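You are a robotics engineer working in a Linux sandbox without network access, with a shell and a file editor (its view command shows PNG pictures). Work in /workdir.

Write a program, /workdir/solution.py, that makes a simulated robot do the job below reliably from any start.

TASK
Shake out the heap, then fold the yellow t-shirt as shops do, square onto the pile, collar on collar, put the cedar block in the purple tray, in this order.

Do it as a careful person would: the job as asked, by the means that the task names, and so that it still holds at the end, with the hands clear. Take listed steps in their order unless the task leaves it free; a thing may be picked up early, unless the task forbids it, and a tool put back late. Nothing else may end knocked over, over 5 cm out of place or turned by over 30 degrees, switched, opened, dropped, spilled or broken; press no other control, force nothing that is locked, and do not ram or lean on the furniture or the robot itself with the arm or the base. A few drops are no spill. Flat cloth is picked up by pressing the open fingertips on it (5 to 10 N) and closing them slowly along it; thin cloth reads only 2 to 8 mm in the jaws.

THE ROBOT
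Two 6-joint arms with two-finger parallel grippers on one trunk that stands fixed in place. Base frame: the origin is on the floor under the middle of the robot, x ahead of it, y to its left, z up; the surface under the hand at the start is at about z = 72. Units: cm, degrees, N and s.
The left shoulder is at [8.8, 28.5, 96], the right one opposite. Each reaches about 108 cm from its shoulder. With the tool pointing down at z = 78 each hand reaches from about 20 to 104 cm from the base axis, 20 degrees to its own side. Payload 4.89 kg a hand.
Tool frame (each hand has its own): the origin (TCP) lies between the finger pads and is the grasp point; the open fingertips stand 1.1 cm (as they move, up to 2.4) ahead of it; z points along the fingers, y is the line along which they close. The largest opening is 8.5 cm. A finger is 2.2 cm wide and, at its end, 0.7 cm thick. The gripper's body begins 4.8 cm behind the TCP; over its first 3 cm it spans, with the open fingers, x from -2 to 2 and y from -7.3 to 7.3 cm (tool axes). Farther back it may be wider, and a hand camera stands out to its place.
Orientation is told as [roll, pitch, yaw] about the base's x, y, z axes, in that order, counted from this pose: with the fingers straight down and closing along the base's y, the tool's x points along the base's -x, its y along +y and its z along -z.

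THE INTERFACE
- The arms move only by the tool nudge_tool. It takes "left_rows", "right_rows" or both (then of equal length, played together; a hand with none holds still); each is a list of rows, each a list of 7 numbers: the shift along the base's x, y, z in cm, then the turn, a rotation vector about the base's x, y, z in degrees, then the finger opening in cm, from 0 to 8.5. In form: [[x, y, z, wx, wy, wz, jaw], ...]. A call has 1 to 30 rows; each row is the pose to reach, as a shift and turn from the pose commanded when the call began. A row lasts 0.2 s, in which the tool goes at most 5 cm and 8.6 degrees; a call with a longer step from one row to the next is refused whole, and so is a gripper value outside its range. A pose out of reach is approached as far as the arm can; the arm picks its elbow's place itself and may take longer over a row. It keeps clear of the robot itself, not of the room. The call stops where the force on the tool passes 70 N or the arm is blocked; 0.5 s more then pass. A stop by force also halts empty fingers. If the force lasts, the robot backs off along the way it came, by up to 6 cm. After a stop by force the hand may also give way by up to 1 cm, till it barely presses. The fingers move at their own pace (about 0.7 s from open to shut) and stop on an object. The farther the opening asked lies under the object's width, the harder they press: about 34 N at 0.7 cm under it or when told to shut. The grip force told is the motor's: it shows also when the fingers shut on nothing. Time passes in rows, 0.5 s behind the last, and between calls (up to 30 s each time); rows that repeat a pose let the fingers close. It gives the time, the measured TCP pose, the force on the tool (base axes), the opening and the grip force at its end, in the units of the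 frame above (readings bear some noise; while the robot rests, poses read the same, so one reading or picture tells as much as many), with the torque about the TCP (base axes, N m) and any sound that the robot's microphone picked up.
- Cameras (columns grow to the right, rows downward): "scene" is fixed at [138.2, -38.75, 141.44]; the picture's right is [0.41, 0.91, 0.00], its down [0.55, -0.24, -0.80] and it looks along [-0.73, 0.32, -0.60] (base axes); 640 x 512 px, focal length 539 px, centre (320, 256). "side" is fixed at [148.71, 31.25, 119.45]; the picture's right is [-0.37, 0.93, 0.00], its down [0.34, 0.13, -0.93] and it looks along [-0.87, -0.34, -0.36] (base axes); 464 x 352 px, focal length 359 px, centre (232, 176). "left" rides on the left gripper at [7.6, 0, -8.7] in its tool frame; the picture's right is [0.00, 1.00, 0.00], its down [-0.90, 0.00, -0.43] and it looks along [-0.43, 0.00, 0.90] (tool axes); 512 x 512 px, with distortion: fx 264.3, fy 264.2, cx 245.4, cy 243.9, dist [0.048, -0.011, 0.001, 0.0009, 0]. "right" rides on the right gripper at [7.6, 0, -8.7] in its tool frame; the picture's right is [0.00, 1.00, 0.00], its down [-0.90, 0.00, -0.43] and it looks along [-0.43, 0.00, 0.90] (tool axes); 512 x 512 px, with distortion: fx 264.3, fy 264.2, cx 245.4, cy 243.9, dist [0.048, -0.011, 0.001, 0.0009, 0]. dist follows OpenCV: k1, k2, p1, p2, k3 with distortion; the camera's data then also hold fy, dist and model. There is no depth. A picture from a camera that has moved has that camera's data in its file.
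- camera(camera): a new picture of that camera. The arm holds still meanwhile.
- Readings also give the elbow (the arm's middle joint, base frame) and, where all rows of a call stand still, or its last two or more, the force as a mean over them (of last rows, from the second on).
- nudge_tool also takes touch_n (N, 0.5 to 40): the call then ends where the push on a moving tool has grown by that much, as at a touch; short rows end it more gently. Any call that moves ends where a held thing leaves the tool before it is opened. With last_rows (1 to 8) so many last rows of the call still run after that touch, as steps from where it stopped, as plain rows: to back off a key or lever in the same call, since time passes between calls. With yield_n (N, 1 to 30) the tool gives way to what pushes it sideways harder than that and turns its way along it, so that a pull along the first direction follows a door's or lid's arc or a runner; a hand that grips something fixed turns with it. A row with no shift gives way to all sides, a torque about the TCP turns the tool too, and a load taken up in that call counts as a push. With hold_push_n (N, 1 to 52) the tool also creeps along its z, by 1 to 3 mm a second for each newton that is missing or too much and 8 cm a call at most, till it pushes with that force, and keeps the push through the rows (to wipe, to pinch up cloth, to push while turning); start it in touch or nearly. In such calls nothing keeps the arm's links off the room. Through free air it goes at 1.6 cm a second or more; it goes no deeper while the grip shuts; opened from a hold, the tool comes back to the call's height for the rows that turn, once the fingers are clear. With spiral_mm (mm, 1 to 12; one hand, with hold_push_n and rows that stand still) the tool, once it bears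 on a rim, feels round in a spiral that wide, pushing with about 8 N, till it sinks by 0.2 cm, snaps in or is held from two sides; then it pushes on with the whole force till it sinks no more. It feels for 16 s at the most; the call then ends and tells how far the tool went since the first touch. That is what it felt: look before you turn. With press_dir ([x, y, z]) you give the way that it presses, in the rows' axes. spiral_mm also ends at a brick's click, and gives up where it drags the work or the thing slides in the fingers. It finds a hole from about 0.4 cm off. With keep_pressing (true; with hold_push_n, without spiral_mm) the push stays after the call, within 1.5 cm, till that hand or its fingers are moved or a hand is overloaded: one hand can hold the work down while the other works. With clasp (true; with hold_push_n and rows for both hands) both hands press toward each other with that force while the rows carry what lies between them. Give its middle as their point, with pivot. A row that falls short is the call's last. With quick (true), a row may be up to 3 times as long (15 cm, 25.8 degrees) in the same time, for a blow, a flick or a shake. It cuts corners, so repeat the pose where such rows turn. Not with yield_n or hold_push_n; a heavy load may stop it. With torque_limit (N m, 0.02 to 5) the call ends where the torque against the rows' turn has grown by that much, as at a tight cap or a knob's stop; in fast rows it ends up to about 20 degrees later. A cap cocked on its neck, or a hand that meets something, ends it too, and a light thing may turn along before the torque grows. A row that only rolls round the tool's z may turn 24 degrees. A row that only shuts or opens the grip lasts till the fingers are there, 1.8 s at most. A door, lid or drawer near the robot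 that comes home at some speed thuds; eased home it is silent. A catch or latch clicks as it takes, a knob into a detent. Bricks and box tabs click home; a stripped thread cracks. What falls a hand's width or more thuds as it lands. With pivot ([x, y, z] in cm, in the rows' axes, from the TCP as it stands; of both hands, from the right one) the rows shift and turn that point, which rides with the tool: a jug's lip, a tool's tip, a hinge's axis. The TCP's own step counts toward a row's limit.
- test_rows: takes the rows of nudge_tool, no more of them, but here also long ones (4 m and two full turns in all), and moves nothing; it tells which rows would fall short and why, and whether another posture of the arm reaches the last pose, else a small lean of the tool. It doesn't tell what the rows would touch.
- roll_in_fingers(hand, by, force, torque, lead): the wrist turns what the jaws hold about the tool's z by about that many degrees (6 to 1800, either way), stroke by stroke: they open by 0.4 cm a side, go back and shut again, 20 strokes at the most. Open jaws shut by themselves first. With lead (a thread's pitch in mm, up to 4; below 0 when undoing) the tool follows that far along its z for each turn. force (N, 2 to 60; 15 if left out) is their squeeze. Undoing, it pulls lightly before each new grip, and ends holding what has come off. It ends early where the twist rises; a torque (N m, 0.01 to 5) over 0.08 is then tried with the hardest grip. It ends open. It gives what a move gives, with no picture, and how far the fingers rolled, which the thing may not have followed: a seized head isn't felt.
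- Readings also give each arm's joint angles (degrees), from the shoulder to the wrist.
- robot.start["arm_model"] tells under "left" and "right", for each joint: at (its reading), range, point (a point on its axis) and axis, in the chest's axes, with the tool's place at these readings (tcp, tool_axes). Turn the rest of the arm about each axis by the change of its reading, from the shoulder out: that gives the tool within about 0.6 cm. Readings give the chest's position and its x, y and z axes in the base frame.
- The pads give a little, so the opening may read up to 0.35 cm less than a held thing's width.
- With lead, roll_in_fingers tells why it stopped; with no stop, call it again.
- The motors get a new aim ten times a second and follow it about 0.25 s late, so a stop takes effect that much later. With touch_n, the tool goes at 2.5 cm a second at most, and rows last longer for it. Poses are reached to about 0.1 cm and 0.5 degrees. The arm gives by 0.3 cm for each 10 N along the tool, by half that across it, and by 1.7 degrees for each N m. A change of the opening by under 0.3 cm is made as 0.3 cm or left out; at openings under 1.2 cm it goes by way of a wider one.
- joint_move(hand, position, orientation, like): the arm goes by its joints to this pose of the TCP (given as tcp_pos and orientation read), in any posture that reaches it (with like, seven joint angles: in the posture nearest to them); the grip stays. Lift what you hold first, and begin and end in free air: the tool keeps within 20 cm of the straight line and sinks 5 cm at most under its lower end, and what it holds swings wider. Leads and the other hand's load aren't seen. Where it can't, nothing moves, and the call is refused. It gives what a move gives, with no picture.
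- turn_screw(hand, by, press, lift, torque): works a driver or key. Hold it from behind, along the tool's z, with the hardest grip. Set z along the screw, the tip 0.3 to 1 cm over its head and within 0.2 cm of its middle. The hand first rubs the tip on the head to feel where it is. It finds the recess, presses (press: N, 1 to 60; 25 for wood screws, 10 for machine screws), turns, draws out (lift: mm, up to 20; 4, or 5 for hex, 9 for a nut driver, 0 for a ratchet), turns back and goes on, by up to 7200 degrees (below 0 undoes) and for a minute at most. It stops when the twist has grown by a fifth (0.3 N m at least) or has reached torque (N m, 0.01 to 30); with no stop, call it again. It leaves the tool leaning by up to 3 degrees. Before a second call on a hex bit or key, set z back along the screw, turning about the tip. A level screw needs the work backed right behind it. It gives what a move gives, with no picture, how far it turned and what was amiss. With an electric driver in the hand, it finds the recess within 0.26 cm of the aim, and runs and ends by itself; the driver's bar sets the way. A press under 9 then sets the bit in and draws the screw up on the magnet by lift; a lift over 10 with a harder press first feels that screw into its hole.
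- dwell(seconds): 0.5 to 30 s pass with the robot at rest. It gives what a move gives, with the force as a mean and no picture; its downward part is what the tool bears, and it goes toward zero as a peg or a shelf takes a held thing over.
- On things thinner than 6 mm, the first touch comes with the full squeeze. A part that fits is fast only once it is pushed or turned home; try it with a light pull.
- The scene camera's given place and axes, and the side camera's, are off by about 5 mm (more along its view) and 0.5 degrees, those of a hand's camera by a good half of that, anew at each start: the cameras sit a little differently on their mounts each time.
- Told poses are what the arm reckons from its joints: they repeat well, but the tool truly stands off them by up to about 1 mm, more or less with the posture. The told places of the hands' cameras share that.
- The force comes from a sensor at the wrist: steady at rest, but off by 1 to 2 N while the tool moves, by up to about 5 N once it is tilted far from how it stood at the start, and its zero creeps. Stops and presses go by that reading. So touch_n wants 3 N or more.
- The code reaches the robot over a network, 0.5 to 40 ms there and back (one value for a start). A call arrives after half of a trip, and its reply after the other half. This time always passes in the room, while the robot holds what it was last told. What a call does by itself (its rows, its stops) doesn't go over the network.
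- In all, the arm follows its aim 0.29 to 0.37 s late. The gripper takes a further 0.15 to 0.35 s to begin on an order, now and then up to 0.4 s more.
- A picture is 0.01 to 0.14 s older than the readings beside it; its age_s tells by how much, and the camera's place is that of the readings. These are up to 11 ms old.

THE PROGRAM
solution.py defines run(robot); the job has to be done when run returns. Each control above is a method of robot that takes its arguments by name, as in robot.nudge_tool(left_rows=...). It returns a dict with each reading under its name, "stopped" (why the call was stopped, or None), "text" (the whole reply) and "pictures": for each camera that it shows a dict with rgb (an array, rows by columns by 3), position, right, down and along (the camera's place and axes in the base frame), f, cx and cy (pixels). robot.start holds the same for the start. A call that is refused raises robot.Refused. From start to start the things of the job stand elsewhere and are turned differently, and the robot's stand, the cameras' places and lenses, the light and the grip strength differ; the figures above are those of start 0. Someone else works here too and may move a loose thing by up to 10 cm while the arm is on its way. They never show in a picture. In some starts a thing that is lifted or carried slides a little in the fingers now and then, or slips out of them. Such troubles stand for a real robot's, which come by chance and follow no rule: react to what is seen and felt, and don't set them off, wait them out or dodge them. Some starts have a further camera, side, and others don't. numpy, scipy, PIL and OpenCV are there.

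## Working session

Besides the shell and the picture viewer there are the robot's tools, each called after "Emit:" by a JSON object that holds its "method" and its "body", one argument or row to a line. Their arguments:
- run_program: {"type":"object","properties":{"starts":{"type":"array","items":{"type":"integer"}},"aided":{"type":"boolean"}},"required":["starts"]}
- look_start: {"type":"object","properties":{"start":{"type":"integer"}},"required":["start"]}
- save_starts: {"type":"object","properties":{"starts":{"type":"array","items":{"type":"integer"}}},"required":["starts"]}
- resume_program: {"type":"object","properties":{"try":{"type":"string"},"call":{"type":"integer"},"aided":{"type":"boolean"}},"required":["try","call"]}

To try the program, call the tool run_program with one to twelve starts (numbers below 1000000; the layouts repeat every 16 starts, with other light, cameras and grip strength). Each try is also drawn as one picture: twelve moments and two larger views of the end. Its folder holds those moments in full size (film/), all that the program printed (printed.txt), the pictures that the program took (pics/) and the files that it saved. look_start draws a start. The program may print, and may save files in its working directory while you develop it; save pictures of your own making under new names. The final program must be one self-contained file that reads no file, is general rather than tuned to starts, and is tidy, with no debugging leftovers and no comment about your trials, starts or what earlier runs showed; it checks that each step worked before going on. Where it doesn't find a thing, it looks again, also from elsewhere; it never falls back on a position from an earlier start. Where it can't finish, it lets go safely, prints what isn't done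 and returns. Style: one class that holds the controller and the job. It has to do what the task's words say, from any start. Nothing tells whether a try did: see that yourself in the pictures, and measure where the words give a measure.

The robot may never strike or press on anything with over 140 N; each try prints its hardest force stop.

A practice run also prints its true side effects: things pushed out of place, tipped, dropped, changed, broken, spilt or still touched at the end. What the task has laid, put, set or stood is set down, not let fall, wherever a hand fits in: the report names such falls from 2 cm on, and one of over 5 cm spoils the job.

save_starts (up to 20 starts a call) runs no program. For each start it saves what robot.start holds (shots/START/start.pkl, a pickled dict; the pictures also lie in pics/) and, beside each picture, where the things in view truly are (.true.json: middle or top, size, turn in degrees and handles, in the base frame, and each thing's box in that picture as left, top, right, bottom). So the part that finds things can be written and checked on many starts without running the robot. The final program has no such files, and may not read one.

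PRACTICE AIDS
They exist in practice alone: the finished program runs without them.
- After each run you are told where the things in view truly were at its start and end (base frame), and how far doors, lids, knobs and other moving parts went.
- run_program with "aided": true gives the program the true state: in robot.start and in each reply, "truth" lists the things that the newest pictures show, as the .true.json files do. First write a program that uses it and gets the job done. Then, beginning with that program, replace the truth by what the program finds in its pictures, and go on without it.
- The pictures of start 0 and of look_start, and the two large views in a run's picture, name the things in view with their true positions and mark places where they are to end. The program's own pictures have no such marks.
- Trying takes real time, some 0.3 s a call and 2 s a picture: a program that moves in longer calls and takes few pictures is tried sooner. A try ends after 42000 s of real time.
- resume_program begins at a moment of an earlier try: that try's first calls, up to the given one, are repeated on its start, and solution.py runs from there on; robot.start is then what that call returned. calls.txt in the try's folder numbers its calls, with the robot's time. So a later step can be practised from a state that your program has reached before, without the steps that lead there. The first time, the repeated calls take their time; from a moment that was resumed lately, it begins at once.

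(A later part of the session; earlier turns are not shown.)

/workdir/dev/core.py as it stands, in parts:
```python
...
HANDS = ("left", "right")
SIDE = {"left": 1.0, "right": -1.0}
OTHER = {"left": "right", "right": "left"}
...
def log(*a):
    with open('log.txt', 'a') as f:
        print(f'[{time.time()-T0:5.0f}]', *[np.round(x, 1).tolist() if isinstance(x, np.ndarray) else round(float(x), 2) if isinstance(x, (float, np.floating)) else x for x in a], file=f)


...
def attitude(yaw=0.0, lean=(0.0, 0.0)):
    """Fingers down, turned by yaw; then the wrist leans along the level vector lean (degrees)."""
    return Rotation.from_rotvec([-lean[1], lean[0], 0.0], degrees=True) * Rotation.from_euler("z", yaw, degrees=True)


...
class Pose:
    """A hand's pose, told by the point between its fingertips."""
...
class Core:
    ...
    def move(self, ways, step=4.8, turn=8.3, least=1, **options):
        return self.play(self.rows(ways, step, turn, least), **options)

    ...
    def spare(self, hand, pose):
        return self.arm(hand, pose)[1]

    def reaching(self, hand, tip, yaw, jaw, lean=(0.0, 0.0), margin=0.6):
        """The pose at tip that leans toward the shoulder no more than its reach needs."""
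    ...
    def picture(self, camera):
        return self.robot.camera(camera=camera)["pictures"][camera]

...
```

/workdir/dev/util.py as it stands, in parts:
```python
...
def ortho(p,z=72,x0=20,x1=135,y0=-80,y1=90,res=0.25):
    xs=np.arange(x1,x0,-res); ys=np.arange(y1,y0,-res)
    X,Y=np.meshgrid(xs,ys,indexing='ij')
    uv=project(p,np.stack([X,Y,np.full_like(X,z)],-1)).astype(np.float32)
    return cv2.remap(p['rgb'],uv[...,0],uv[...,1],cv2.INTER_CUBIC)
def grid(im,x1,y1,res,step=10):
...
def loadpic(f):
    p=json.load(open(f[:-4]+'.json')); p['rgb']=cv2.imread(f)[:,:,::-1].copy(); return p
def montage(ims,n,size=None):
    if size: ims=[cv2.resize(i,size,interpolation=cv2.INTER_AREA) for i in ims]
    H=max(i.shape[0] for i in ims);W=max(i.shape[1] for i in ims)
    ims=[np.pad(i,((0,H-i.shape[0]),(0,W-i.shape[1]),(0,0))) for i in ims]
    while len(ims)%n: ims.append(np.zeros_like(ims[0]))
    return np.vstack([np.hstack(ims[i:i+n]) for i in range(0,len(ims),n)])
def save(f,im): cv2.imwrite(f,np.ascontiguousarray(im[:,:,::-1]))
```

View /workdir/start0/pics/000_scene.png

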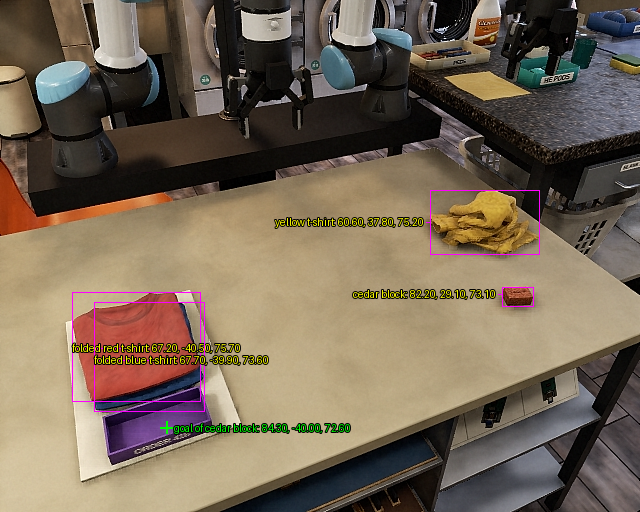

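```bash
cd /workdir; cat shots/0/pics/000_scene.true.json 2>/dev/null | head -c 3500; ls shots/0 shots/0/pics; python3 - <<'E'
import pickle,json,glob,numpy as np
for s in range(16):
    d=pickle.load(open(f'shots/{s}/start.pkl','rb'))
    f=glob.glob(f'shots/{s}/**/*scene.true.json',recursive=True)[0]
    t=json.load(open(f)); t=t['things'] if isinstance(t,dict) else t
    print(s,'L',d['left_tcp_pos'],'R',d['right_tcp_pos'],'scene',np.round(d['pictures']['scene']['position']), 'side',np.round(d['pictures']['side']['position']))
    for o in t:
        print('    ',o['name'],{k:o[k] for k in o if k in('centre','middle','turn','yaw_deg','own_corners','neck','goal')})
E
```

```text
{"time_s": 0.0, "things": [{"name": "yellow t-shirt", "centre": [60.6, 37.8, 75.2], "corners": [[50.9, 29.5, 72.8], [59.5, 27.0, 72.2], [67.7, 47.7, 72.3], [62.2, 49.0, 72.4]], "top_z": 83.1, "own_corners": [[57.6, 45.2, 72.1], [60.7, 38.6, 72.1], [52.8, 30.0, 72.1], [66.1, 45.5, 72.1]], "lies_open": 0.2, "neck": [61.1, 29.1, 72.5], "box": [430, 190, 539, 254]}, {"name": "cedar block", "centre": [82.2, 29.1, 73.1], "size": [4.8, 3.2, 2.2], "yaw": 70.0, "tilt": 0, "foot_top_z": [72.0, 74.2], "box": [502, 287, 533, 306]}, {"name": "purple tray", "top": [84.3, -40.0, 72.6], "size": [13.6, 6.0], "yaw": 90.0}, {"name": "folded red t-shirt", "centre": [67.2, -40.5, 75.7], "size": [18.9, 22.9, 2.1], "yaw": 91.0, "tilt": 0, "foot_top_z": [74.7, 76.7], "box": [72, 292, 200, 401]}, {"name": "folded blue t-shirt", "centre": [67.7, -39.9, 73.6], "size": [18.9, 22.9, 2.1], "yaw": 89.0, "tilt": 0, "foot_top_z": [72.6, 74.7], "box": [94, 302, 204, 411]}]}shots/0:
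pics
start.pkl

shots/0/pics:
000_left.json
000_left.png
000_left.true.json
000_right.json
000_right.png
000_right.true.json
000_scene.json
000_scene.png
000_scene.true.json
000_side.json
000_side.png
000_side.true.json
0 L [61.64, 39.7, 108.83] R [55.11, -10.2, 103.75] scene [138. -39. 141.] side [149.  31. 119.]
     yellow t-shirt {'centre': [60.6, 37.8, 75.2], 'own_corners': [[57.6, 45.2, 72.1], [60.7, 38.6, 72.1], [52.8, 30.0, 72.1], [66.1, 45.5, 72.1]], 'neck': [61.1, 29.1, 72.5]}
     cedar block {'centre': [82.2, 29.1, 73.1]}
     purple tray {}
     folded red t-shirt {'centre': [67.2, -40.5, 75.7]}
     folded blue t-shirt {'centre': [67.7, -39.9, 73.6]}
1 L [64.25, 24.56, 101.49] R [58.84, -38.82, 103.45] scene [142.  23. 183.] side [  3.  91. 116.]
     yellow t-shirt {'centre': [75.8, -32.1, 75.2], 'own_corners': [[75.9, -40.0, 72.1], [75.4, -32.7, 72.1], [85.8, -27.5, 72.1], [67.9, -37.3, 72.1]], 'neck': [78.4, -23.8, 72.5]}
     cedar block {'centre': [48.8, -17.4, 73.1]}
     purple tray {}
     folded red t-shirt {'centre': [63.1, 50.9, 75.7]}
     folded blue t-shirt {'centre': [62.6, 50.3, 73.6]}
     order board {'centre': [58.8, 50.4, 73.5]}
2 L [59.52, 50.6, 105.56] R [60.94, -12.16, 107.23] scene [ 98. -76. 153.] side [156. -50. 117.]
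     yellow t-shirt {'centre': [68.1, 33.0, 75.2], 'own_corners': [[68.7, 40.9, 72.1], [68.5, 33.6, 72.1], [57.6, 29.5, 72.1], [76.5, 37.3, 72.1]], 'neck': [64.6, 25.0, 72.5]}
     cedar block {'centre': [92.2, 31.0, 73.1]}
     purple tray {}
     yellow cleaning cloth {'centre': [27.7, 67.7, 88.1], 'own_corners': [[38.1, 75.7, 88.2], [18.4, 76.3, 88.1], [17.7, 60.4, 88.1], [37.3, 59.8, 88.1]]}
3 L [52.31, 30.39, 108.68] R [53.7, -16.08, 105.81] scene [ 15. 102. 139.] side [122. -12. 124.]
     yellow t-shirt {'centre': [64.2, -18.2, 75.2], 'own_corners': [[62.5, -25.9, 72.1], [63.7, -18.7, 72.1], [75.0, -16.1, 72.1], [55.3, -21.4, 72.1]], 'neck': [68.7, -10.7, 72.5]}
     cedar block {'centre': [37.6, -9.8, 73.1]}
     purple tray {}
     folded red t-shirt {'centre': [54.7, 60.6, 75.7]}
4 L [62.26, 16.7, 108.71] R [51.93, -32.08, 102.59] scene [102.  12. 169.] side [ 29.  99. 124.]
     yellow t-shirt {'centre': [71.4, -30.2, 75.2], 'own_corners': [[70.9, -38.1, 72.1], [71.0, -30.8, 72.1], [81.8, -26.5, 72.1], [63.1, -34.7, 72.1]], 'neck': [74.7, -22.1, 72.5]}
     cedar block {'centre': [45.3, -25.9, 73.1]}
     purple tray {}
     folded red t-shirt {'centre': [57.9, 46.2, 75.7]}
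5 L [47.08, 43.41, 107.28] R [54.77, -11.69, 98.57] scene [132.  52. 148.] side [113. -87. 106.]
     yellow t-shirt {'centre': [68.9, 38.9, 75.2], 'own_corners': [[67.5, 46.7, 72.1], [69.1, 39.6, 72.1], [59.6, 32.9, 72.1], [75.9, 45.2, 72.1]], 'neck': [67.5, 30.3, 72.5]}
     cedar block {'centre': [88.9, 32.3, 73.1]}
     purple tray {}
     folded red t-shirt {'centre': [77.2, -35.5, 75.7]}
     yellow cleaning cloth {'centre': [27.7, 72.7, 88.1], 'own_corners': [[38.1, 80.7, 88.2], [18.4, 81.3, 88.1], [17.7, 65.4, 88.1], [37.3, 64.8, 88.1]]}
     folded blue t-shirt {'centre': [77.7, -34.9, 73.6]}
     order board {'centre': [81.5, -35.0, 73.5]}
6 L [47.66, 39.95, 103.87] R [53.73, -16.01, 107.17] scene [154.   9. 143.] side [ 83.  91. 119.]
     yellow t-shirt {'centre': [71.9, 33.7, 75.2], 'own_corners': [[71.4, 41.6, 72.1], [72.3, 34.4, 72.1], [62.1, 28.7, 72.1], [79.6, 39.3, 72.1]], 'neck': [69.7, 25.3, 72.5]}
     cedar block {'centre': [92.7, 31.5, 73.1]}
     purple tray {}
     yellow cleaning cloth {'centre': [27.7, 67.7, 88.1], 'own_corners': [[38.1, 75.7, 88.2], [18.4, 76.3, 88.1], [17.7, 60.4, 88.1], [37.3, 59.8, 88.1]]}
7 L [50.6, 39.49, 100.42] R [55.04, -10.45, 106.14] scene [153.  -5. 145.] side [ 111. -121.  143.]
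     yellow t-shirt {'centre': [71.0, 32.5, 75.2], 'own_corners': [[69.5, 40.3, 72.1], [71.2, 33.2, 72.1], [61.8, 26.3, 72.1], [77.9, 39.0, 72.1]], 'neck': [69.8, 23.9, 72.5]}
     cedar block {'centre': [93.7, 29.6, 73.1]}
     purple tray {}
     yellow cleaning cloth {'centre': [27.7, 67.7, 88.1], 'own_corners': [[38.1, 75.7, 88.2], [18.4, 76.3, 88.1], [17.7, 60.4, 88.1], [37.3, 59.8, 88.1]]}
8 L [53.06, 37.05, 101.51] R [67.49, -15.56, 100.51] scene [127. -48. 155.] side [163.  23. 116.]
     yellow t-shirt {'centre': [72.2, 37.8, 75.2], 'own_corners': [[72.1, 45.7, 72.1], [72.6, 38.4, 72.1], [62.1, 33.3, 72.1], [80.1, 42.9, 72.1]], 'neck': [69.5, 29.5, 72.5]}
     cedar block {'centre': [91.8, 36.6, 73.1]}
     purple tray {}
     folded red t-shirt {'centre': [77.2, -35.5, 75.7]}
     folded blue t-shirt {'centre': [77.7, -34.9, 73.6]}
     order board {'centre': [81.5, -35.0, 73.5]}
9 L [62.4, 41.56, 102.62] R [61.93, -10.13, 98.47] scene [136. -24. 167.] side [157.  45. 121.]
     yellow t-shirt {'centre': [71.4, 32.4, 75.2], 'own_corners': [[72.7, 40.3, 72.1], [71.9, 33.0, 72.1], [60.8, 29.6, 72.1], [80.1, 36.2, 72.1]], 'neck': [67.5, 24.7, 72.5]}
     cedar block {'centre': [95.6, 30.4, 73.1]}
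     purple tray {}
     yellow cleaning cloth {'centre': [32.7, 67.7, 88.1], 'own_corners': [[43.1, 75.7, 88.2], [23.4, 76.3, 88.1], [22.7, 60.4, 88.1], [42.3, 59.8, 88.1]]}
     folded red t-shirt {'centre': [80.8, -40.5, 75.7]}
     folded blue t-shirt {'centre': [81.4, -39.9, 73.6]}
10 L [55.9, 3.71, 103.53] R [55.74, -46.83, 108.42] scene [144. -13. 141.] side [131.  61. 111.]
     yellow t-shirt {'centre': [88.7, -39.6, 75.2], 'own_corners': [[88.7, -47.5, 72.1], [88.3, -40.2, 72.1], [98.8, -35.1, 72.1], [80.7, -44.7, 72.1]], 'neck': [91.4, -31.3, 72.5]}
     cedar block {'centre': [66.0, -33.0, 73.1]}
     purple tray {}
11 L [54.9, 11.3, 99.39] R [63.56, -46.03, 106.66] scene [136. -18. 153.] side [  7. -79. 106.]
     yellow t-shirt {'centre': [89.3, -43.7, 75.2], 'own_corners': [[88.3, -51.5, 72.1], [88.9, -44.3, 72.1], [99.9, -40.6, 72.1], [80.8, -47.6, 72.1]], 'neck': [93.1, -35.8, 72.5]}
     cedar block {'centre': [61.0, -32.3, 73.1]}
     purple tray {}
     order board {'centre': [73.7, 35.1, 73.5]}
     folded red t-shirt {'centre': [78.0, 35.6, 75.7]}
     folded blue t-shirt {'centre': [77.4, 35.0, 73.6]}
     pump motor {'centre': [60.2, 16.8, 58.5]}
12 L [66.56, 37.67, 105.62] R [55.16, -10.03, 101.8] scene [ 86.  57. 167.] side [149. -62. 107.]
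     yellow t-shirt {'centre': [69.9, 32.2, 75.2], 'own_corners': [[70.5, 40.1, 72.1], [70.3, 32.8, 72.1], [59.4, 28.7, 72.1], [78.3, 36.5, 72.1]], 'neck': [66.4, 24.2, 72.5]}
     cedar block {'centre': [89.8, 30.6, 73.1]}
     purple tray {}
13 L [52.88, 18.55, 105.73] R [51.83, -21.33, 102.19] scene [102.  46. 163.] side [132. -10. 119.]
     yellow t-shirt {'centre': [71.3, -22.1, 75.2], 'own_corners': [[69.6, -29.8, 72.1], [70.8, -22.6, 72.1], [82.1, -20.0, 72.1], [62.4, -25.3, 72.1]], 'neck': [75.8, -14.6, 72.5]}
     cedar block {'centre': [41.9, -13.6, 73.1]}
     purple tray {}
14 L [54.77, 11.81, 98.59] R [52.44, -34.82, 102.25] scene [ 92.  79. 139.] side [  9. -78. 105.]
     yellow t-shirt {'centre': [92.4, -41.1, 75.2], 'own_corners': [[93.0, -49.0, 72.1], [92.0, -41.8, 72.1], [102.1, -35.9, 72.1], [84.8, -46.8, 72.1]], 'neck': [94.4, -32.7, 72.5]}
     cedar block {'centre': [63.2, -34.1, 73.1]}
     purple tray {}
     order board {'centre': [73.5, 35.0, 73.5]}
     folded red t-shirt {'centre': [77.8, 35.5, 75.7]}
     folded blue t-shirt {'centre': [77.3, 34.9, 73.6]}
     pump motor {'centre': [60.2, 16.8, 58.5]}
15 L [55.6, 7.22, 108.84] R [51.85, -47.59, 107.33] scene [ 94.  51. 166.] side [ 95.  87. 112.]
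     yellow t-shirt {'centre': [89.4, -45.4, 75.2], 'own_corners': [[88.7, -53.3, 72.1], [89.0, -46.0, 72.1], [99.9, -41.9, 72.1], [81.0, -49.7, 72.1]], 'neck': [92.9, -37.4, 72.5]}
     cedar block {'centre': [61.0, -34.5, 73.1]}
     purple tray {}
```

```bash
cd /workdir; ls runs/004_start2/pics runs/004_start5/pics runs/004_start8/pics | grep png; cat runs/004_start2/log.txt runs/004_start8/log.txt; python3 - <<'E'
import sys; sys.path.insert(0,'dev')
from util import *
ims=[]
for s in (0,2,5,8):
    f=sorted(glob.glob(f'runs/004_start{s}/pics/*right.png'))[-1]
    ims.append(grid(ortho(loadpic(f),72.5,30,100,-40,45,0.15),100,45,.15))
save('dev/o.png',montage(ims,2))
E
```

```text
000_left.png
000_right.png
000_scene.png
000_side.png
000_left.png
000_right.png
000_scene.png
000_side.png
010_scene.png
011_right.png
000_left.png
000_right.png
000_scene.png
000_side.png
008_scene.png
009_right.png
[  106] pinched t 10.3 | l [64.0,34.1,74.7] F[-0.2,0.1,5.3] w0.69 | r [67.5,-15.6,100.5] F[0.0,-0.3,0.0] w8.51
[  175] laid t 15.2 | l [62.0,-20.0,75.8] F[-0.1,0.4,0.0] w0.44 | r [45.0,-45.0,105.0] F[0.2,-0.1,-0.3] w8.51
[  199] {'own_corners': [[61.9, 6.0, 72.2], [62.5, -5.1, 72.2], [60.3, -21.9, 72.9], [73.2, 6.2, 72.1]], 'neck': [67.9, -14.0, 72.4], 'lies_open': 0.29, 'top_z': 81.0}cat: runs/004_start2/log.txt: No such file or directory
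```

View /workdir/dev/o.png

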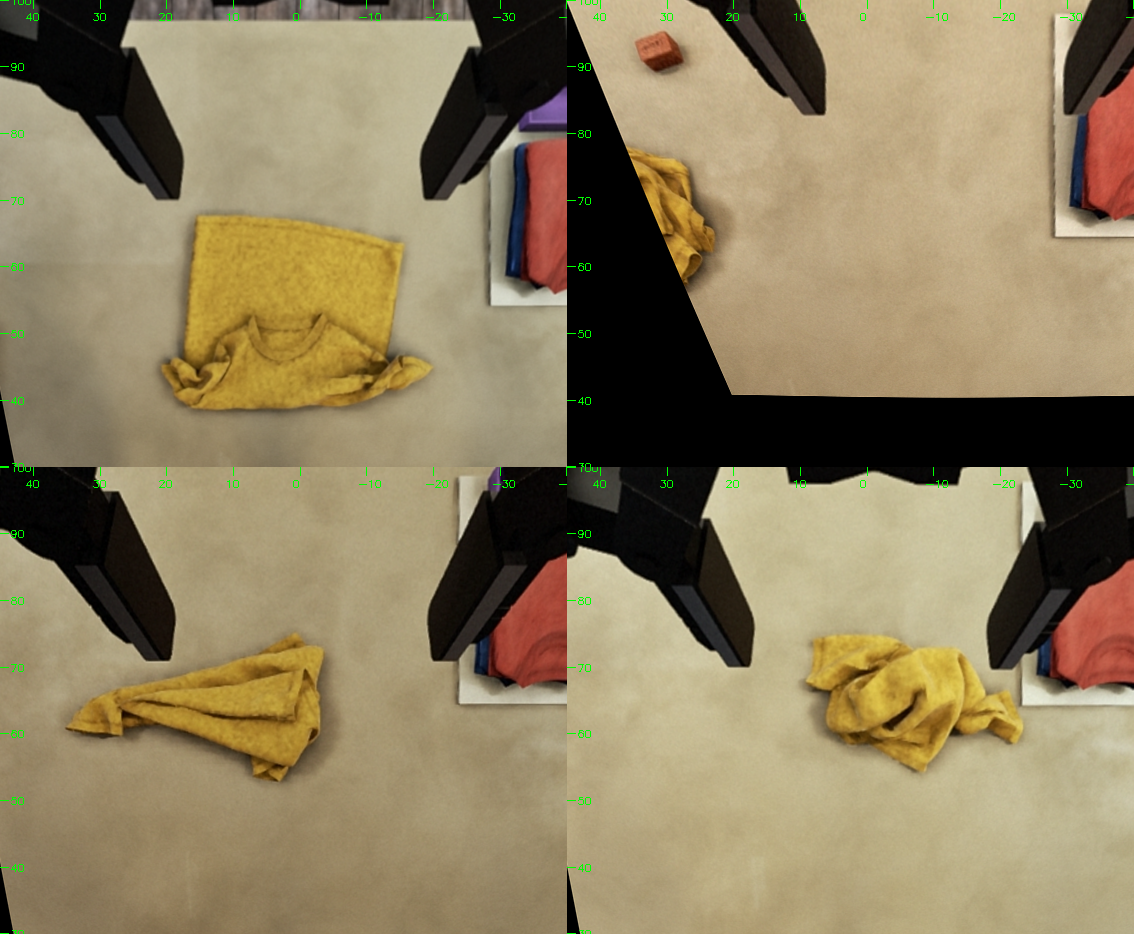

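```bash
cd /workdir; ls runs/009_start0/pics | grep png | tail -14; cat runs/009_start0/log.txt; python3 - <<'E'
import sys; sys.path.insert(0,'dev')
from util import *
fs=sorted(glob.glob('runs/009_start0/pics/*.png'))
sc=[f for f in fs if 'scene' in f][-4:]; sd=[f for f in fs if 'side' in f][-5:-1]
ims=[cv2.resize(loadpic(f)['rgb'],(480,384)) for f in sc[:3]]+[cv2.resize(loadpic(f)['rgb'],(480,384)) for f in sd[1:]]
r=[f for f in fs if 'right' in f]
ims.append(ortho(loadpic(r[-1]),78,50,88.4,-64,-16,.1))
ims.append(ortho(loadpic(sorted(glob.glob('runs/008_start0/pics/*right.png'))[-1]),73,36,74.4,-24,24,.1))
ims.append(cv2.resize(loadpic(sc[-1])['rgb'][250:500,20:332],(480,384),interpolation=cv2.INTER_CUBIC))
save('dev/o.png',montage(ims,3))
E
```

```text
079_side.png
080_right.png
085_side.png
088_side.png
089_scene.png
091_side.png
092_scene.png
094_side.png
095_scene.png
098_right.png
099_side.png
100_scene.png
[  162] down t 102.5 | [67.7, 7.6, 72.5] F [0.0, 1.5, 7.3] w 4.56 | [67.6, -8.3, 72.5] F [-0.8, -1.1, 5.5] w 4.56
[  204] pinched t 105.0 | [65.8, 7.7, 72.6] F [2.3, -0.4, 9.5] w 0.65 | [65.7, -8.2, 72.5] F [1.5, -1.3, 8.9] w 0.65
[  205] spare [24.7, 27.5, 25.9] clear [5.4, 5.3, 5.2]
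[  268] up t 109.1 | [52.0, 7.6, 101.0] F [0.0, 0.1, -0.1] w 0.6 | [51.9, -8.3, 100.9] F [0.0, -0.3, -0.4] w 0.6
[  270] spare [9.6, 0.9, 1.1] clear [5.4, 8.0, 12.5]
[  327] over t 113.4 | [79.0, -32.4, 101.1] F [1.4, 0.9, 0.5] w 0.53 | [79.0, -48.3, 100.9] F [-0.8, 0.7, 0.4] w 0.6
[  330] spare [1.2, 1.3, 1.4, 6.8, 8.9] clear [12.1, 9.0, 4.5, 4.0, 3.6]
[  403] laid t 117.7 | [58.3, -32.4, 78.1] F [2.1, 1.3, 2.1] w 0.53 | [58.2, -48.3, 78.0] F [-0.1, 0.1, 2.2] w 0.53
[  438] x 56.0 77.6 edges [[-29.8, -50.6], [-30.0, -50.6], [-30.2, -51.2], [-30.2, -51.4], [-30.4, -50.4], [-31.0, -50.0]]
```

View /workdir/dev/o.png

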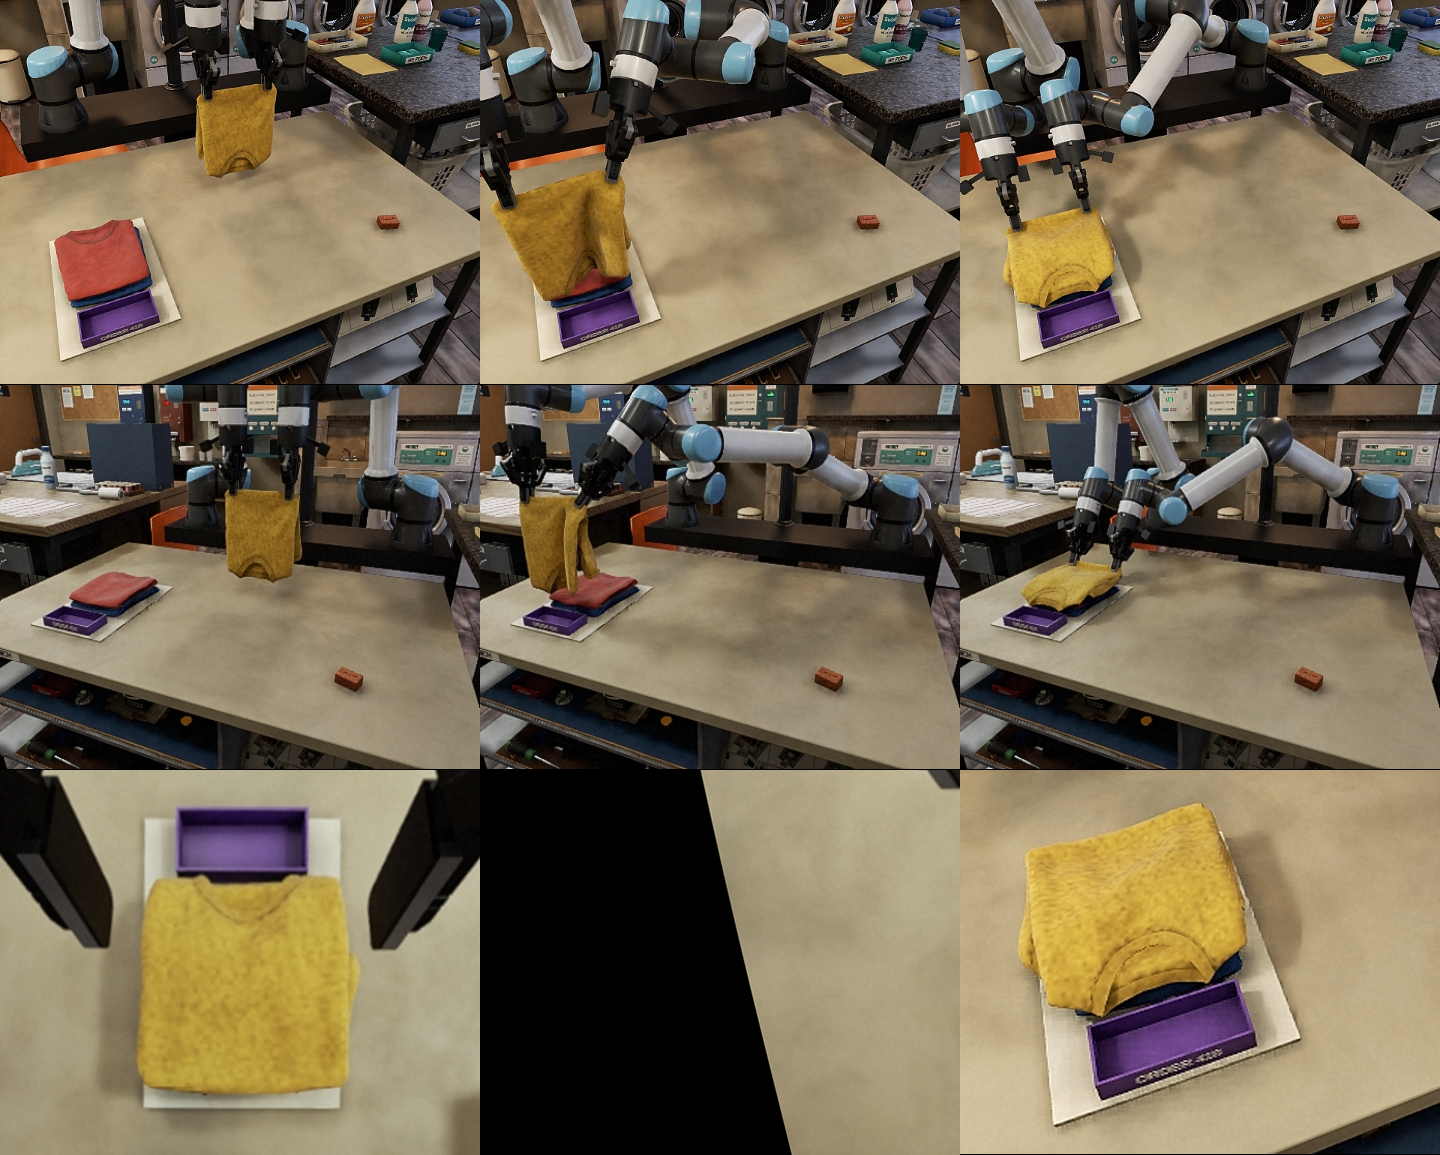

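```bash
cd /workdir; cat > dev/layouts.py <<'E'
import json,glob,numpy as np
def truth(s):
    out={}
    for f in glob.glob(f'/workdir/shots/{s}/pics/*.true.json'):
        for o in json.load(open(f))['things']: out[o['name']]=o
    return out
E
python3 - <<'E'
import sys; sys.path.insert(0,'dev')
from core import *
from layouts import truth
c=Core.__new__(Core)
for s in range(16):
    t=truth(s); tray=t['purple tray']['top']
    p=t.get('folded red t-shirt')
    A=tray[1]<0
    pc=np.array(p['centre'][:2]) if p else np.array(tray[:2])+np.array([-17.1 if A else 17.1,-.5 if A else .5])
    far='left' if A else 'right'
    y=pc[1]+SIDE[far]*8
    res=[]
    for z in (100,90,79):
        best=0
        for x in np.arange(40,110,.5):
            if c.spare(far,c.reaching(far,np.array([x,y,z]),-90*SIDE[far],0))>0.3: best=x
        res.append(best)
    print(s,'pile',pc,p and p['yaw'],'tray',tray,t['purple tray']['yaw'],'far edge',round(pc[0]+11.4,1),'max x at z=100,90,79',res,'block',t['cedar block']['centre'][:2],t['cedar block']['yaw'])
E
```

```text
0 pile [ 67.2 -40.5] 91.0 tray [84.3, -40.0, 72.6] 90.0 far edge 78.6 max x at z=100,90,79 [np.float64(88.0), np.float64(87.5), np.float64(86.0)] block [82.2, 29.1] 70.0
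1 pile [63.1 50.9] -88.0 tray [46.0, 50.2, 72.6] -89.0 far edge 74.5 max x at z=100,90,79 [np.float64(77.0), np.float64(77.0), np.float64(75.0)] block [48.8, -17.4] -55.0
2 pile [ 77.2 -40.5] None tray [94.3, -40.0, 72.6] 90.0 far edge 88.6 max x at z=100,90,79 [np.float64(88.0), np.float64(87.5), np.float64(86.0)] block [92.2, 31.0] 110.0
3 pile [54.7 60.6] -89.0 tray [37.6, 60.1, 72.6] -90.0 far edge 66.1 max x at z=100,90,79 [np.float64(63.5), np.float64(63.5), np.float64(61.0)] block [37.6, -9.8] -61.0
4 pile [57.9 46.2] -89.0 tray [40.8, 45.6, 72.6] -90.0 far edge 69.3 max x at z=100,90,79 [np.float64(82.0), np.float64(82.0), np.float64(80.5)] block [45.3, -25.9] -71.0
5 pile [ 77.2 -35.5] 91.0 tray [94.3, -35.0, 72.6] 90.0 far edge 88.6 max x at z=100,90,79 [np.float64(92.0), np.float64(92.0), np.float64(90.5)] block [88.9, 32.3] 97.0
6 pile [ 77.2 -40.5] None tray [94.3, -40.0, 72.6] 90.0 far edge 88.6 max x at z=100,90,79 [np.float64(88.0), np.float64(87.5), np.float64(86.0)] block [92.7, 31.5] 62.0
7 pile [ 77.2 -40.5] None tray [94.3, -40.0, 72.6] 90.0 far edge 88.6 max x at z=100,90,79 [np.float64(88.0), np.float64(87.5), np.float64(86.0)] block [93.7, 29.6] 106.0
8 pile [ 77.2 -35.5] 91.0 tray [94.3, -35.0, 72.6] 90.0 far edge 88.6 max x at z=100,90,79 [np.float64(92.0), np.float64(92.0), np.float64(90.5)] block [91.8, 36.6] 90.0
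9 pile [ 80.8 -40.5] 90.0 tray [98.0, -40.4, 72.6] 89.0 far edge 92.2 max x at z=100,90,79 [np.float64(88.0), np.float64(87.5), np.float64(86.0)] block [95.6, 30.4] 71.0
10 pile [77.8 35.5] None tray [60.7, 35.0, 72.6] -90.0 far edge 89.2 max x at z=100,90,79 [np.float64(92.0), np.float64(92.0), np.float64(90.5)] block [66.0, -33.0] -115.0
11 pile [78.  35.6] -89.0 tray [60.9, 35.3, 72.6] -91.0 far edge 89.4 max x at z=100,90,79 [np.float64(92.0), np.float64(92.0), np.float64(90.5)] block [61.0, -32.3] -100.0
12 pile [ 77.2 -40.5] None tray [94.3, -40.0, 72.6] 90.0 far edge 88.6 max x at z=100,90,79 [np.float64(88.0), np.float64(87.5), np.float64(86.0)] block [89.8, 30.6] 111.0
13 pile [57.8 55.5] None tray [40.7, 55.0, 72.6] -90.0 far edge 69.2 max x at z=100,90,79 [np.float64(71.0), np.float64(71.0), np.float64(69.0)] block [41.9, -13.6] -97.0
14 pile [77.8 35.5] -89.0 tray [60.7, 35.0, 72.6] -90.0 far edge 89.2 max x at z=100,90,79 [np.float64(92.0), np.float64(92.0), np.float64(90.5)] block [63.2, -34.1] -94.0
15 pile [78.1 35.8] None tray [61.0, 35.3, 72.6] -89.0 far edge 89.5 max x at z=100,90,79 [np.float64(92.0), np.float64(91.5), np.float64(90.0)] block [61.0, -34.5] -105.0
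```

```bash
cd /workdir
cat > dev/e9.py <<'E'
def run(robot):
    b=Core(robot)
    for l in (0,-30):
        b.move({h:Pose((48,SIDE[h]*26,126),attitude(0,(l,0)),8.5) for h in HANDS})
        for h in HANDS: b.picture(h)
    t={}
    for h in HANDS:
        tr=robot.camera(camera=h)['truth']; tr=tr['things'] if isinstance(tr,dict) else tr
        t.update({o['name']:o for o in tr})
    heap=np.array(t['yellow t-shirt']['centre'][:2]); tray=np.array(t['purple tray']['top'][:2]); blk=np.array(t['cedar block']['centre'][:2])
    A=tray[1]<0; pile=tray+np.array([-17.1 if A else 17.1,0])
    hh='left' if A else 'right'; ph=OTHER[hh]
    def over(h,p,z,dx=0,dy=0): return b.reaching(h,np.array([p[0]+dx,p[1]+dy,z]),0,8.5,(5,0))
    b.move({hh:over(hh,heap,108,5),ph:over(ph,pile,108,5)}); b.picture(hh); b.picture(ph)
    b.move({hh:over(hh,blk,96,3),ph:over(ph,tray,98,3)}); b.picture(hh); b.picture(ph)
    log(robot.start['arm_model']['left'])
E
cat dev/core.py dev/e9.py > solution.py
```

```text
(no output)
```

Emit:
{"method": "run_program", "body": {
  "starts": [0,1,2,3,4,5,6,9,10,11,13,14],
  "aided": true
}}

```text
start 0: the program ran to its end; ended at 9 s after 14 calls; force stops 0; side effects: none; picture: runs/010_start0/film.png
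truly, at the start (base frame, cm): yellow t-shirt middle [60.6, 37.8, 75.2], its own corners (two of the hem, then the upper outer ends) [[57.6, 45.2, 72.1], [60.7, 38.6, 72.1], [52.8, 30.0, 72.1], [66.1, 45.5, 72.1]], the middle of its top edge [61.1, 29.1, 72.5], 20% lying open; cedar block middle [82.2, 29.1, 73.1], turned 70.0 degrees; purple tray top [84.3, -40.0, 72.6], turned 90.0 degrees; folded red t-shirt middle [67.2, -40.5, 75.7], turned 91.0 degrees; folded blue t-shirt middle [67.7, -39.9, 73.6], turned 89.0 degrees
truly, at the end (base frame, cm): yellow t-shirt middle [60.6, 37.8, 75.2], its own corners (two of the hem, then the upper outer ends) [[57.6, 45.2, 72.1], [60.7, 38.6, 72.1], [52.8, 30.0, 72.1], [66.1, 45.5, 72.1]], the middle of its top edge [61.1, 29.1, 72.5], 20% lying open; cedar block middle [82.2, 29.1, 73.1], turned 70.0 degrees; purple tray top [84.3, -40.0, 72.6], turned 90.0 degrees; order board middle [71.5, -40.0, 73.5], turned 90.0 degrees; folded red t-shirt middle [67.2, -40.5, 75.7], turned 91.0 degrees; folded blue t-shirt middle [67.7, -39.9, 73.6], turned 89.0 degrees

start 1: the program ran to its end; ended at 9 s after 14 calls; force stops 0; side effects: none; picture: runs/010_start1/film.png
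truly, at the start (base frame, cm): yellow t-shirt middle [75.8, -32.1, 75.2], its own corners (two of the hem, then the upper outer ends) [[75.9, -40.0, 72.1], [75.4, -32.7, 72.1], [85.8, -27.5, 72.1], [67.9, -37.3, 72.1]], the middle of its top edge [78.4, -23.8, 72.5], 21% lying open; cedar block middle [48.8, -17.4, 73.1], turned -55.0 degrees; purple tray top [46.0, 50.2, 72.6], turned -89.0 degrees; folded red t-shirt middle [63.1, 50.9, 75.7], turned -88.0 degrees; folded blue t-shirt middle [62.6, 50.3, 73.6], turned -91.0 degrees; order board middle [58.8, 50.4, 73.5], turned -89.0 degrees
truly, at the end (base frame, cm): yellow t-shirt middle [75.8, -32.1, 75.2], its own corners (two of the hem, then the upper outer ends) [[75.9, -40.0, 72.1], [75.4, -32.7, 72.1], [85.8, -27.5, 72.1], [67.9, -37.3, 72.1]], the middle of its top edge [78.4, -23.8, 72.5], 21% lying open; cedar block middle [48.8, -17.4, 73.1], turned -55.0 degrees; purple tray top [46.0, 50.2, 72.6], turned -89.0 degrees; folded red t-shirt middle [63.1, 50.9, 75.7], turned -88.0 degrees; order board middle [58.8, 50.4, 73.5], turned -89.0 degrees; folded blue t-shirt middle [62.6, 50.3, 73.6], turned -91.0 degrees

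start 2: the program ran to its end; ended at 9 s after 14 calls; force stops 0; side effects: none; picture: runs/010_start2/film.png
truly, at the start (base frame, cm): yellow t-shirt middle [68.1, 33.0, 75.2], its own corners (two of the hem, then the upper outer ends) [[68.7, 40.9, 72.1], [68.5, 33.6, 72.1], [57.6, 29.5, 72.1], [76.5, 37.3, 72.1]], the middle of its top edge [64.6, 25.0, 72.5], 21% lying open; cedar block middle [92.2, 31.0, 73.1], turned 110.0 degrees; purple tray top [94.3, -40.0, 72.6], turned 90.0 degrees; yellow cleaning cloth middle [27.7, 67.7, 88.1], its own corners [[38.1, 75.7, 88.2], [18.4, 76.3, 88.1], [17.7, 60.4, 88.1], [37.3, 59.8, 88.1]], 100% lying open
truly, at the end (base frame, cm): yellow t-shirt middle [68.1, 33.0, 75.2], its own corners (two of the hem, then the upper outer ends) [[68.7, 40.9, 72.1], [68.5, 33.6, 72.1], [57.6, 29.5, 72.1], [76.5, 37.3, 72.1]], the middle of its top edge [64.6, 25.0, 72.5], 21% lying open; cedar block middle [92.2, 31.0, 73.1], turned 110.0 degrees; purple tray top [94.3, -40.0, 72.6], turned 90.0 degrees; order board middle [81.5, -40.0, 73.5], turned 90.0 degrees; folded red t-shirt middle [77.2, -40.5, 75.7], turned 91.0 degrees; folded blue t-shirt middle [77.7, -39.9, 73.6], turned 89.0 degrees

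start 3: the program ran to its end; ended at 8 s after 14 calls; force stops 0; side effects: none; picture: runs/010_start3/film.png
truly, at the start (base frame, cm): yellow t-shirt middle [64.2, -18.2, 75.2], its own corners (two of the hem, then the upper outer ends) [[62.5, -25.9, 72.1], [63.7, -18.7, 72.1], [75.0, -16.1, 72.1], [55.3, -21.4, 72.1]], the middle of its top edge [68.7, -10.7, 72.5], 21% lying open; cedar block middle [37.6, -9.8, 73.1], turned -61.0 degrees; purple tray top [37.6, 60.1, 72.6], turned -90.0 degrees; folded red t-shirt middle [54.7, 60.6, 75.7], turned -89.0 degrees
truly, at the end (base frame, cm): yellow t-shirt middle [64.2, -18.2, 75.2], its own corners (two of the hem, then the upper outer ends) [[62.5, -25.9, 72.1], [63.7, -18.7, 72.1], [75.0, -16.1, 72.1], [55.3, -21.4, 72.1]], the middle of its top edge [68.7, -10.7, 72.5], 21% lying open; cedar block middle [37.6, -9.8, 73.1], turned -61.0 degrees; purple tray top [37.6, 60.1, 72.6], turned -90.0 degrees; folded red t-shirt middle [54.7, 60.6, 75.7], turned -89.0 degrees; order board middle [50.4, 60.1, 73.5], turned -90.0 degrees; folded blue t-shirt middle [54.1, 60.0, 73.6], turned -91.0 degrees

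start 4: the program ran to its end; ended at 9 s after 14 calls; force stops 0; side effects: none; picture: runs/010_start4/film.png
truly, at the start (base frame, cm): yellow t-shirt middle [71.4, -30.2, 75.2], its own corners (two of the hem, then the upper outer ends) [[70.9, -38.1, 72.1], [71.0, -30.8, 72.1], [81.8, -26.5, 72.1], [63.1, -34.7, 72.1]], the middle of its top edge [74.7, -22.1, 72.5], 21% lying open; cedar block middle [45.3, -25.9, 73.1], turned -71.0 degrees; purple tray top [40.8, 45.6, 72.6], turned -90.0 degrees; folded red t-shirt middle [57.9, 46.2, 75.7], turned -89.0 degrees
truly, at the end (base frame, cm): yellow t-shirt middle [71.4, -30.2, 75.2], its own corners (two of the hem, then the upper outer ends) [[70.9, -38.1, 72.1], [71.0, -30.8, 72.1], [81.8, -26.5, 72.1], [63.1, -34.7, 72.1]], the middle of its top edge [74.7, -22.1, 72.5], 21% lying open; cedar block middle [45.3, -25.9, 73.1], turned -71.0 degrees; purple tray top [40.8, 45.6, 72.6], turned -90.0 degrees; folded red t-shirt middle [57.9, 46.2, 75.7], turned -89.0 degrees; order board middle [53.6, 45.7, 73.5], turned -90.0 degrees; folded blue t-shirt middle [57.3, 45.6, 73.6], turned -91.0 degrees

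start 5: the program ran to its end; ended at 10 s after 14 calls; force stops 0; side effects: none; picture: runs/010_start5/film.png
truly, at the start (base frame, cm): yellow t-shirt middle [68.9, 38.9, 75.2], its own corners (two of the hem, then the upper outer ends) [[67.5, 46.7, 72.1], [69.1, 39.6, 72.1], [59.6, 32.9, 72.1], [75.9, 45.2, 72.1]], the middle of its top edge [67.5, 30.3, 72.5], 21% lying open; cedar block middle [88.9, 32.3, 73.1], turned 97.0 degrees; purple tray top [94.3, -35.0, 72.6], turned 90.0 degrees; folded red t-shirt middle [77.2, -35.5, 75.7], turned 91.0 degrees; yellow cleaning cloth middle [27.7, 72.7, 88.1], its own corners [[38.1, 80.7, 88.2], [18.4, 81.3, 88.1], [17.7, 65.4, 88.1], [37.3, 64.8, 88.1]], 100% lying open; folded blue t-shirt middle [77.7, -34.9, 73.6], turned 89.0 degrees; order board middle [81.5, -35.0, 73.5], turned 90.0 degrees
truly, at the end (base frame, cm): yellow t-shirt middle [68.9, 38.9, 75.2], its own corners (two of the hem, then the upper outer ends) [[67.5, 46.7, 72.1], [69.1, 39.6, 72.1], [59.6, 32.9, 72.1], [75.9, 45.2, 72.1]], the middle of its top edge [67.5, 30.3, 72.5], 21% lying open; cedar block middle [88.9, 32.3, 73.1], turned 97.0 degrees; purple tray top [94.3, -35.0, 72.6], turned 90.0 degrees; order board middle [81.5, -35.0, 73.5], turned 90.0 degrees; folded red t-shirt middle [77.2, -35.5, 75.7], turned 91.0 degrees; folded blue t-shirt middle [77.7, -34.9, 73.6], turned 89.0 degrees

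start 6: the program ran to its end; ended at 8 s after 14 calls; force stops 0; side effects: none; picture: runs/010_start6/film.png
truly, at the start (base frame, cm): yellow t-shirt middle [71.9, 33.7, 75.2], its own corners (two of the hem, then the upper outer ends) [[71.4, 41.6, 72.1], [72.3, 34.4, 72.1], [62.1, 28.7, 72.1], [79.6, 39.3, 72.1]], the middle of its top edge [69.7, 25.3, 72.5], 20% lying open; cedar block middle [92.7, 31.5, 73.1], turned 62.0 degrees; purple tray top [94.3, -40.0, 72.6], turned 90.0 degrees; yellow cleaning cloth middle [27.7, 67.7, 88.1], its own corners [[38.1, 75.7, 88.2], [18.4, 76.3, 88.1], [17.7, 60.4, 88.1], [37.3, 59.8, 88.1]], 100% lying open
truly, at the end (base frame, cm): yellow t-shirt middle [71.9, 33.7, 75.2], its own corners (two of the hem, then the upper outer ends) [[71.4, 41.6, 72.1], [72.3, 34.4, 72.1], [62.1, 28.7, 72.1], [79.6, 39.3, 72.1]], the middle of its top edge [69.7, 25.3, 72.5], 20% lying open; cedar block middle [92.7, 31.5, 73.1], turned 62.0 degrees; purple tray top [94.3, -40.0, 72.6], turned 90.0 degrees; order board middle [81.5, -40.0, 73.5], turned 90.0 degrees; folded red t-shirt middle [77.2, -40.5, 75.7], turned 91.0 degrees; folded blue t-shirt middle [77.7, -39.9, 73.6], turned 89.0 degrees

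start 9: the program ran to its end; ended at 9 s after 14 calls; force stops 0; side effects: none; picture: runs/010_start9/film.png
truly, at the start (base frame, cm): yellow t-shirt middle [71.4, 32.4, 75.2], its own corners (two of the hem, then the upper outer ends) [[72.7, 40.3, 72.1], [71.9, 33.0, 72.1], [60.8, 29.6, 72.1], [80.1, 36.2, 72.1]], the middle of its top edge [67.5, 24.7, 72.5], 21% lying open; cedar block middle [95.6, 30.4, 73.1], turned 71.0 degrees; purple tray top [98.0, -40.4, 72.6], turned 89.0 degrees; yellow cleaning cloth middle [32.7, 67.7, 88.1], its own corners [[43.1, 75.7, 88.2], [23.4, 76.3, 88.1], [22.7, 60.4, 88.1], [42.3, 59.8, 88.1]], 100% lying open; folded red t-shirt middle [80.8, -40.5, 75.7], turned 90.0 degrees; folded blue t-shirt middle [81.4, -39.9, 73.6], turned 87.0 degrees
truly, at the end (base frame, cm): yellow t-shirt middle [71.4, 32.4, 75.2], its own corners (two of the hem, then the upper outer ends) [[72.7, 40.3, 72.1], [71.9, 33.0, 72.1], [60.8, 29.6, 72.1], [80.1, 36.2, 72.1]], the middle of its top edge [67.5, 24.7, 72.5], 21% lying open; cedar block middle [95.6, 30.4, 73.1], turned 71.0 degrees; purple tray top [98.0, -40.4, 72.6], turned 89.0 degrees; order board middle [85.2, -40.1, 73.5], turned 89.0 degrees; folded red t-shirt middle [80.8, -40.5, 75.7], turned 90.0 degrees; folded blue t-shirt middle [81.4, -39.9, 73.6], turned 87.0 degrees

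start 10: the program ran to its end; ended at 9 s after 14 calls; force stops 0; side effects: none; picture: runs/010_start10/film.png
truly, at the start (base frame, cm): yellow t-shirt middle [88.7, -39.6, 75.2], its own corners (two of the hem, then the upper outer ends) [[88.7, -47.5, 72.1], [88.3, -40.2, 72.1], [98.8, -35.1, 72.1], [80.7, -44.7, 72.1]], the middle of its top edge [91.4, -31.3, 72.5], 20% lying open; cedar block middle [66.0, -33.0, 73.1], turned -115.0 degrees; purple tray top [60.7, 35.0, 72.6], turned -90.0 degrees
truly, at the end (base frame, cm): yellow t-shirt middle [88.7, -39.6, 75.2], its own corners (two of the hem, then the upper outer ends) [[88.7, -47.5, 72.1], [88.3, -40.2, 72.1], [98.8, -35.1, 72.1], [80.7, -44.7, 72.1]], the middle of its top edge [91.4, -31.3, 72.5], 20% lying open; cedar block middle [66.0, -33.0, 73.1], turned -115.0 degrees; purple tray top [60.7, 35.0, 72.6], turned -90.0 degrees; folded red t-shirt middle [77.8, 35.5, 75.7], turned -89.0 degrees; order board middle [73.5, 35.0, 73.5], turned -90.0 degrees; folded blue t-shirt middle [77.3, 34.9, 73.6], turned -91.0 degrees

start 11: the program ran to its end; ended at 11 s after 14 calls; force stops 0; side effects: none; picture: runs/010_start11/film.png
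truly, at the start (base frame, cm): yellow t-shirt middle [89.3, -43.7, 75.2], its own corners (two of the hem, then the upper outer ends) [[88.3, -51.5, 72.1], [88.9, -44.3, 72.1], [99.9, -40.6, 72.1], [80.8, -47.6, 72.1]], the middle of its top edge [93.1, -35.8, 72.5], 21% lying open; cedar block middle [61.0, -32.3, 73.1], turned -100.0 degrees; purple tray top [60.9, 35.3, 72.6], turned -91.0 degrees; order board middle [73.7, 35.1, 73.5], turned -91.0 degrees; folded red t-shirt middle [78.0, 35.6, 75.7], turned -89.0 degrees; folded blue t-shirt middle [77.4, 35.0, 73.6], turned -92.0 degrees; pump motor middle [60.2, 16.8, 58.5], turned -90.0 degrees
truly, at the end (base frame, cm): yellow t-shirt middle [89.3, -43.7, 75.2], its own corners (two of the hem, then the upper outer ends) [[88.3, -51.5, 72.1], [88.9, -44.3, 72.1], [99.9, -40.6, 72.1], [80.8, -47.6, 72.1]], the middle of its top edge [93.1, -35.8, 72.5], 21% lying open; cedar block middle [61.0, -32.3, 73.1], turned -100.0 degrees; purple tray top [60.9, 35.3, 72.6], turned -91.0 degrees; folded red t-shirt middle [78.0, 35.6, 75.7], turned -89.0 degrees; order board middle [73.7, 35.1, 73.5], turned -91.0 degrees; folded blue t-shirt middle [77.4, 35.0, 73.6], turned -92.0 degrees

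start 13: the program ran to its end; ended at 9 s after 14 calls; force stops 0; side effects: none; picture: runs/010_start13/film.png
truly, at the start (base frame, cm): yellow t-shirt middle [71.3, -22.1, 75.2], its own corners (two of the hem, then the upper outer ends) [[69.6, -29.8, 72.1], [70.8, -22.6, 72.1], [82.1, -20.0, 72.1], [62.4, -25.3, 72.1]], the middle of its top edge [75.8, -14.6, 72.5], 21% lying open; cedar block middle [41.9, -13.6, 73.1], turned -97.0 degrees; purple tray top [40.7, 55.0, 72.6], turned -90.0 degrees
truly, at the end (base frame, cm): yellow t-shirt middle [71.3, -22.1, 75.2], its own corners (two of the hem, then the upper outer ends) [[69.6, -29.8, 72.1], [70.8, -22.6, 72.1], [82.1, -20.0, 72.1], [62.4, -25.3, 72.1]], the middle of its top edge [75.8, -14.6, 72.5], 21% lying open; cedar block middle [41.9, -13.6, 73.1], turned -97.0 degrees; purple tray top [40.7, 55.0, 72.6], turned -90.0 degrees; folded red t-shirt middle [57.8, 55.5, 75.7], turned -89.0 degrees; order board middle [53.5, 55.0, 73.5], turned -90.0 degrees; folded blue t-shirt middle [57.3, 54.9, 73.6], turned -91.0 degrees

start 14: the program ran to its end; ended at 9 s after 14 calls; force stops 0; side effects: none; picture: runs/010_start14/film.png
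truly, at the start (base frame, cm): yellow t-shirt middle [92.4, -41.1, 75.2], its own corners (two of the hem, then the upper outer ends) [[93.0, -49.0, 72.1], [92.0, -41.8, 72.1], [102.1, -35.9, 72.1], [84.8, -46.8, 72.1]], the middle of its top edge [94.4, -32.7, 72.5], 21% lying open; cedar block middle [63.2, -34.1, 73.1], turned -94.0 degrees; purple tray top [60.7, 35.0, 72.6], turned -90.0 degrees; order board middle [73.5, 35.0, 73.5], turned -90.0 degrees; folded red t-shirt middle [77.8, 35.5, 75.7], turned -89.0 degrees; folded blue t-shirt middle [77.3, 34.9, 73.6], turned -91.0 degrees; pump motor middle [60.2, 16.8, 58.5], turned -90.0 degrees
truly, at the end (base frame, cm): yellow t-shirt middle [92.4, -41.1, 75.2], its own corners (two of the hem, then the upper outer ends) [[93.0, -49.0, 72.1], [92.0, -41.8, 72.1], [102.1, -35.9, 72.1], [84.8, -46.8, 72.1]], the middle of its top edge [94.4, -32.7, 72.5], 21% lying open; cedar block middle [63.2, -34.1, 73.1], turned -94.0 degrees; purple tray top [60.7, 35.0, 72.6], turned -90.0 degrees; folded red t-shirt middle [77.8, 35.5, 75.7], turned -89.0 degrees; order board middle [73.5, 35.0, 73.5], turned -90.0 degrees; folded blue t-shirt middle [77.3, 34.9, 73.6], turned -91.0 degrees
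```

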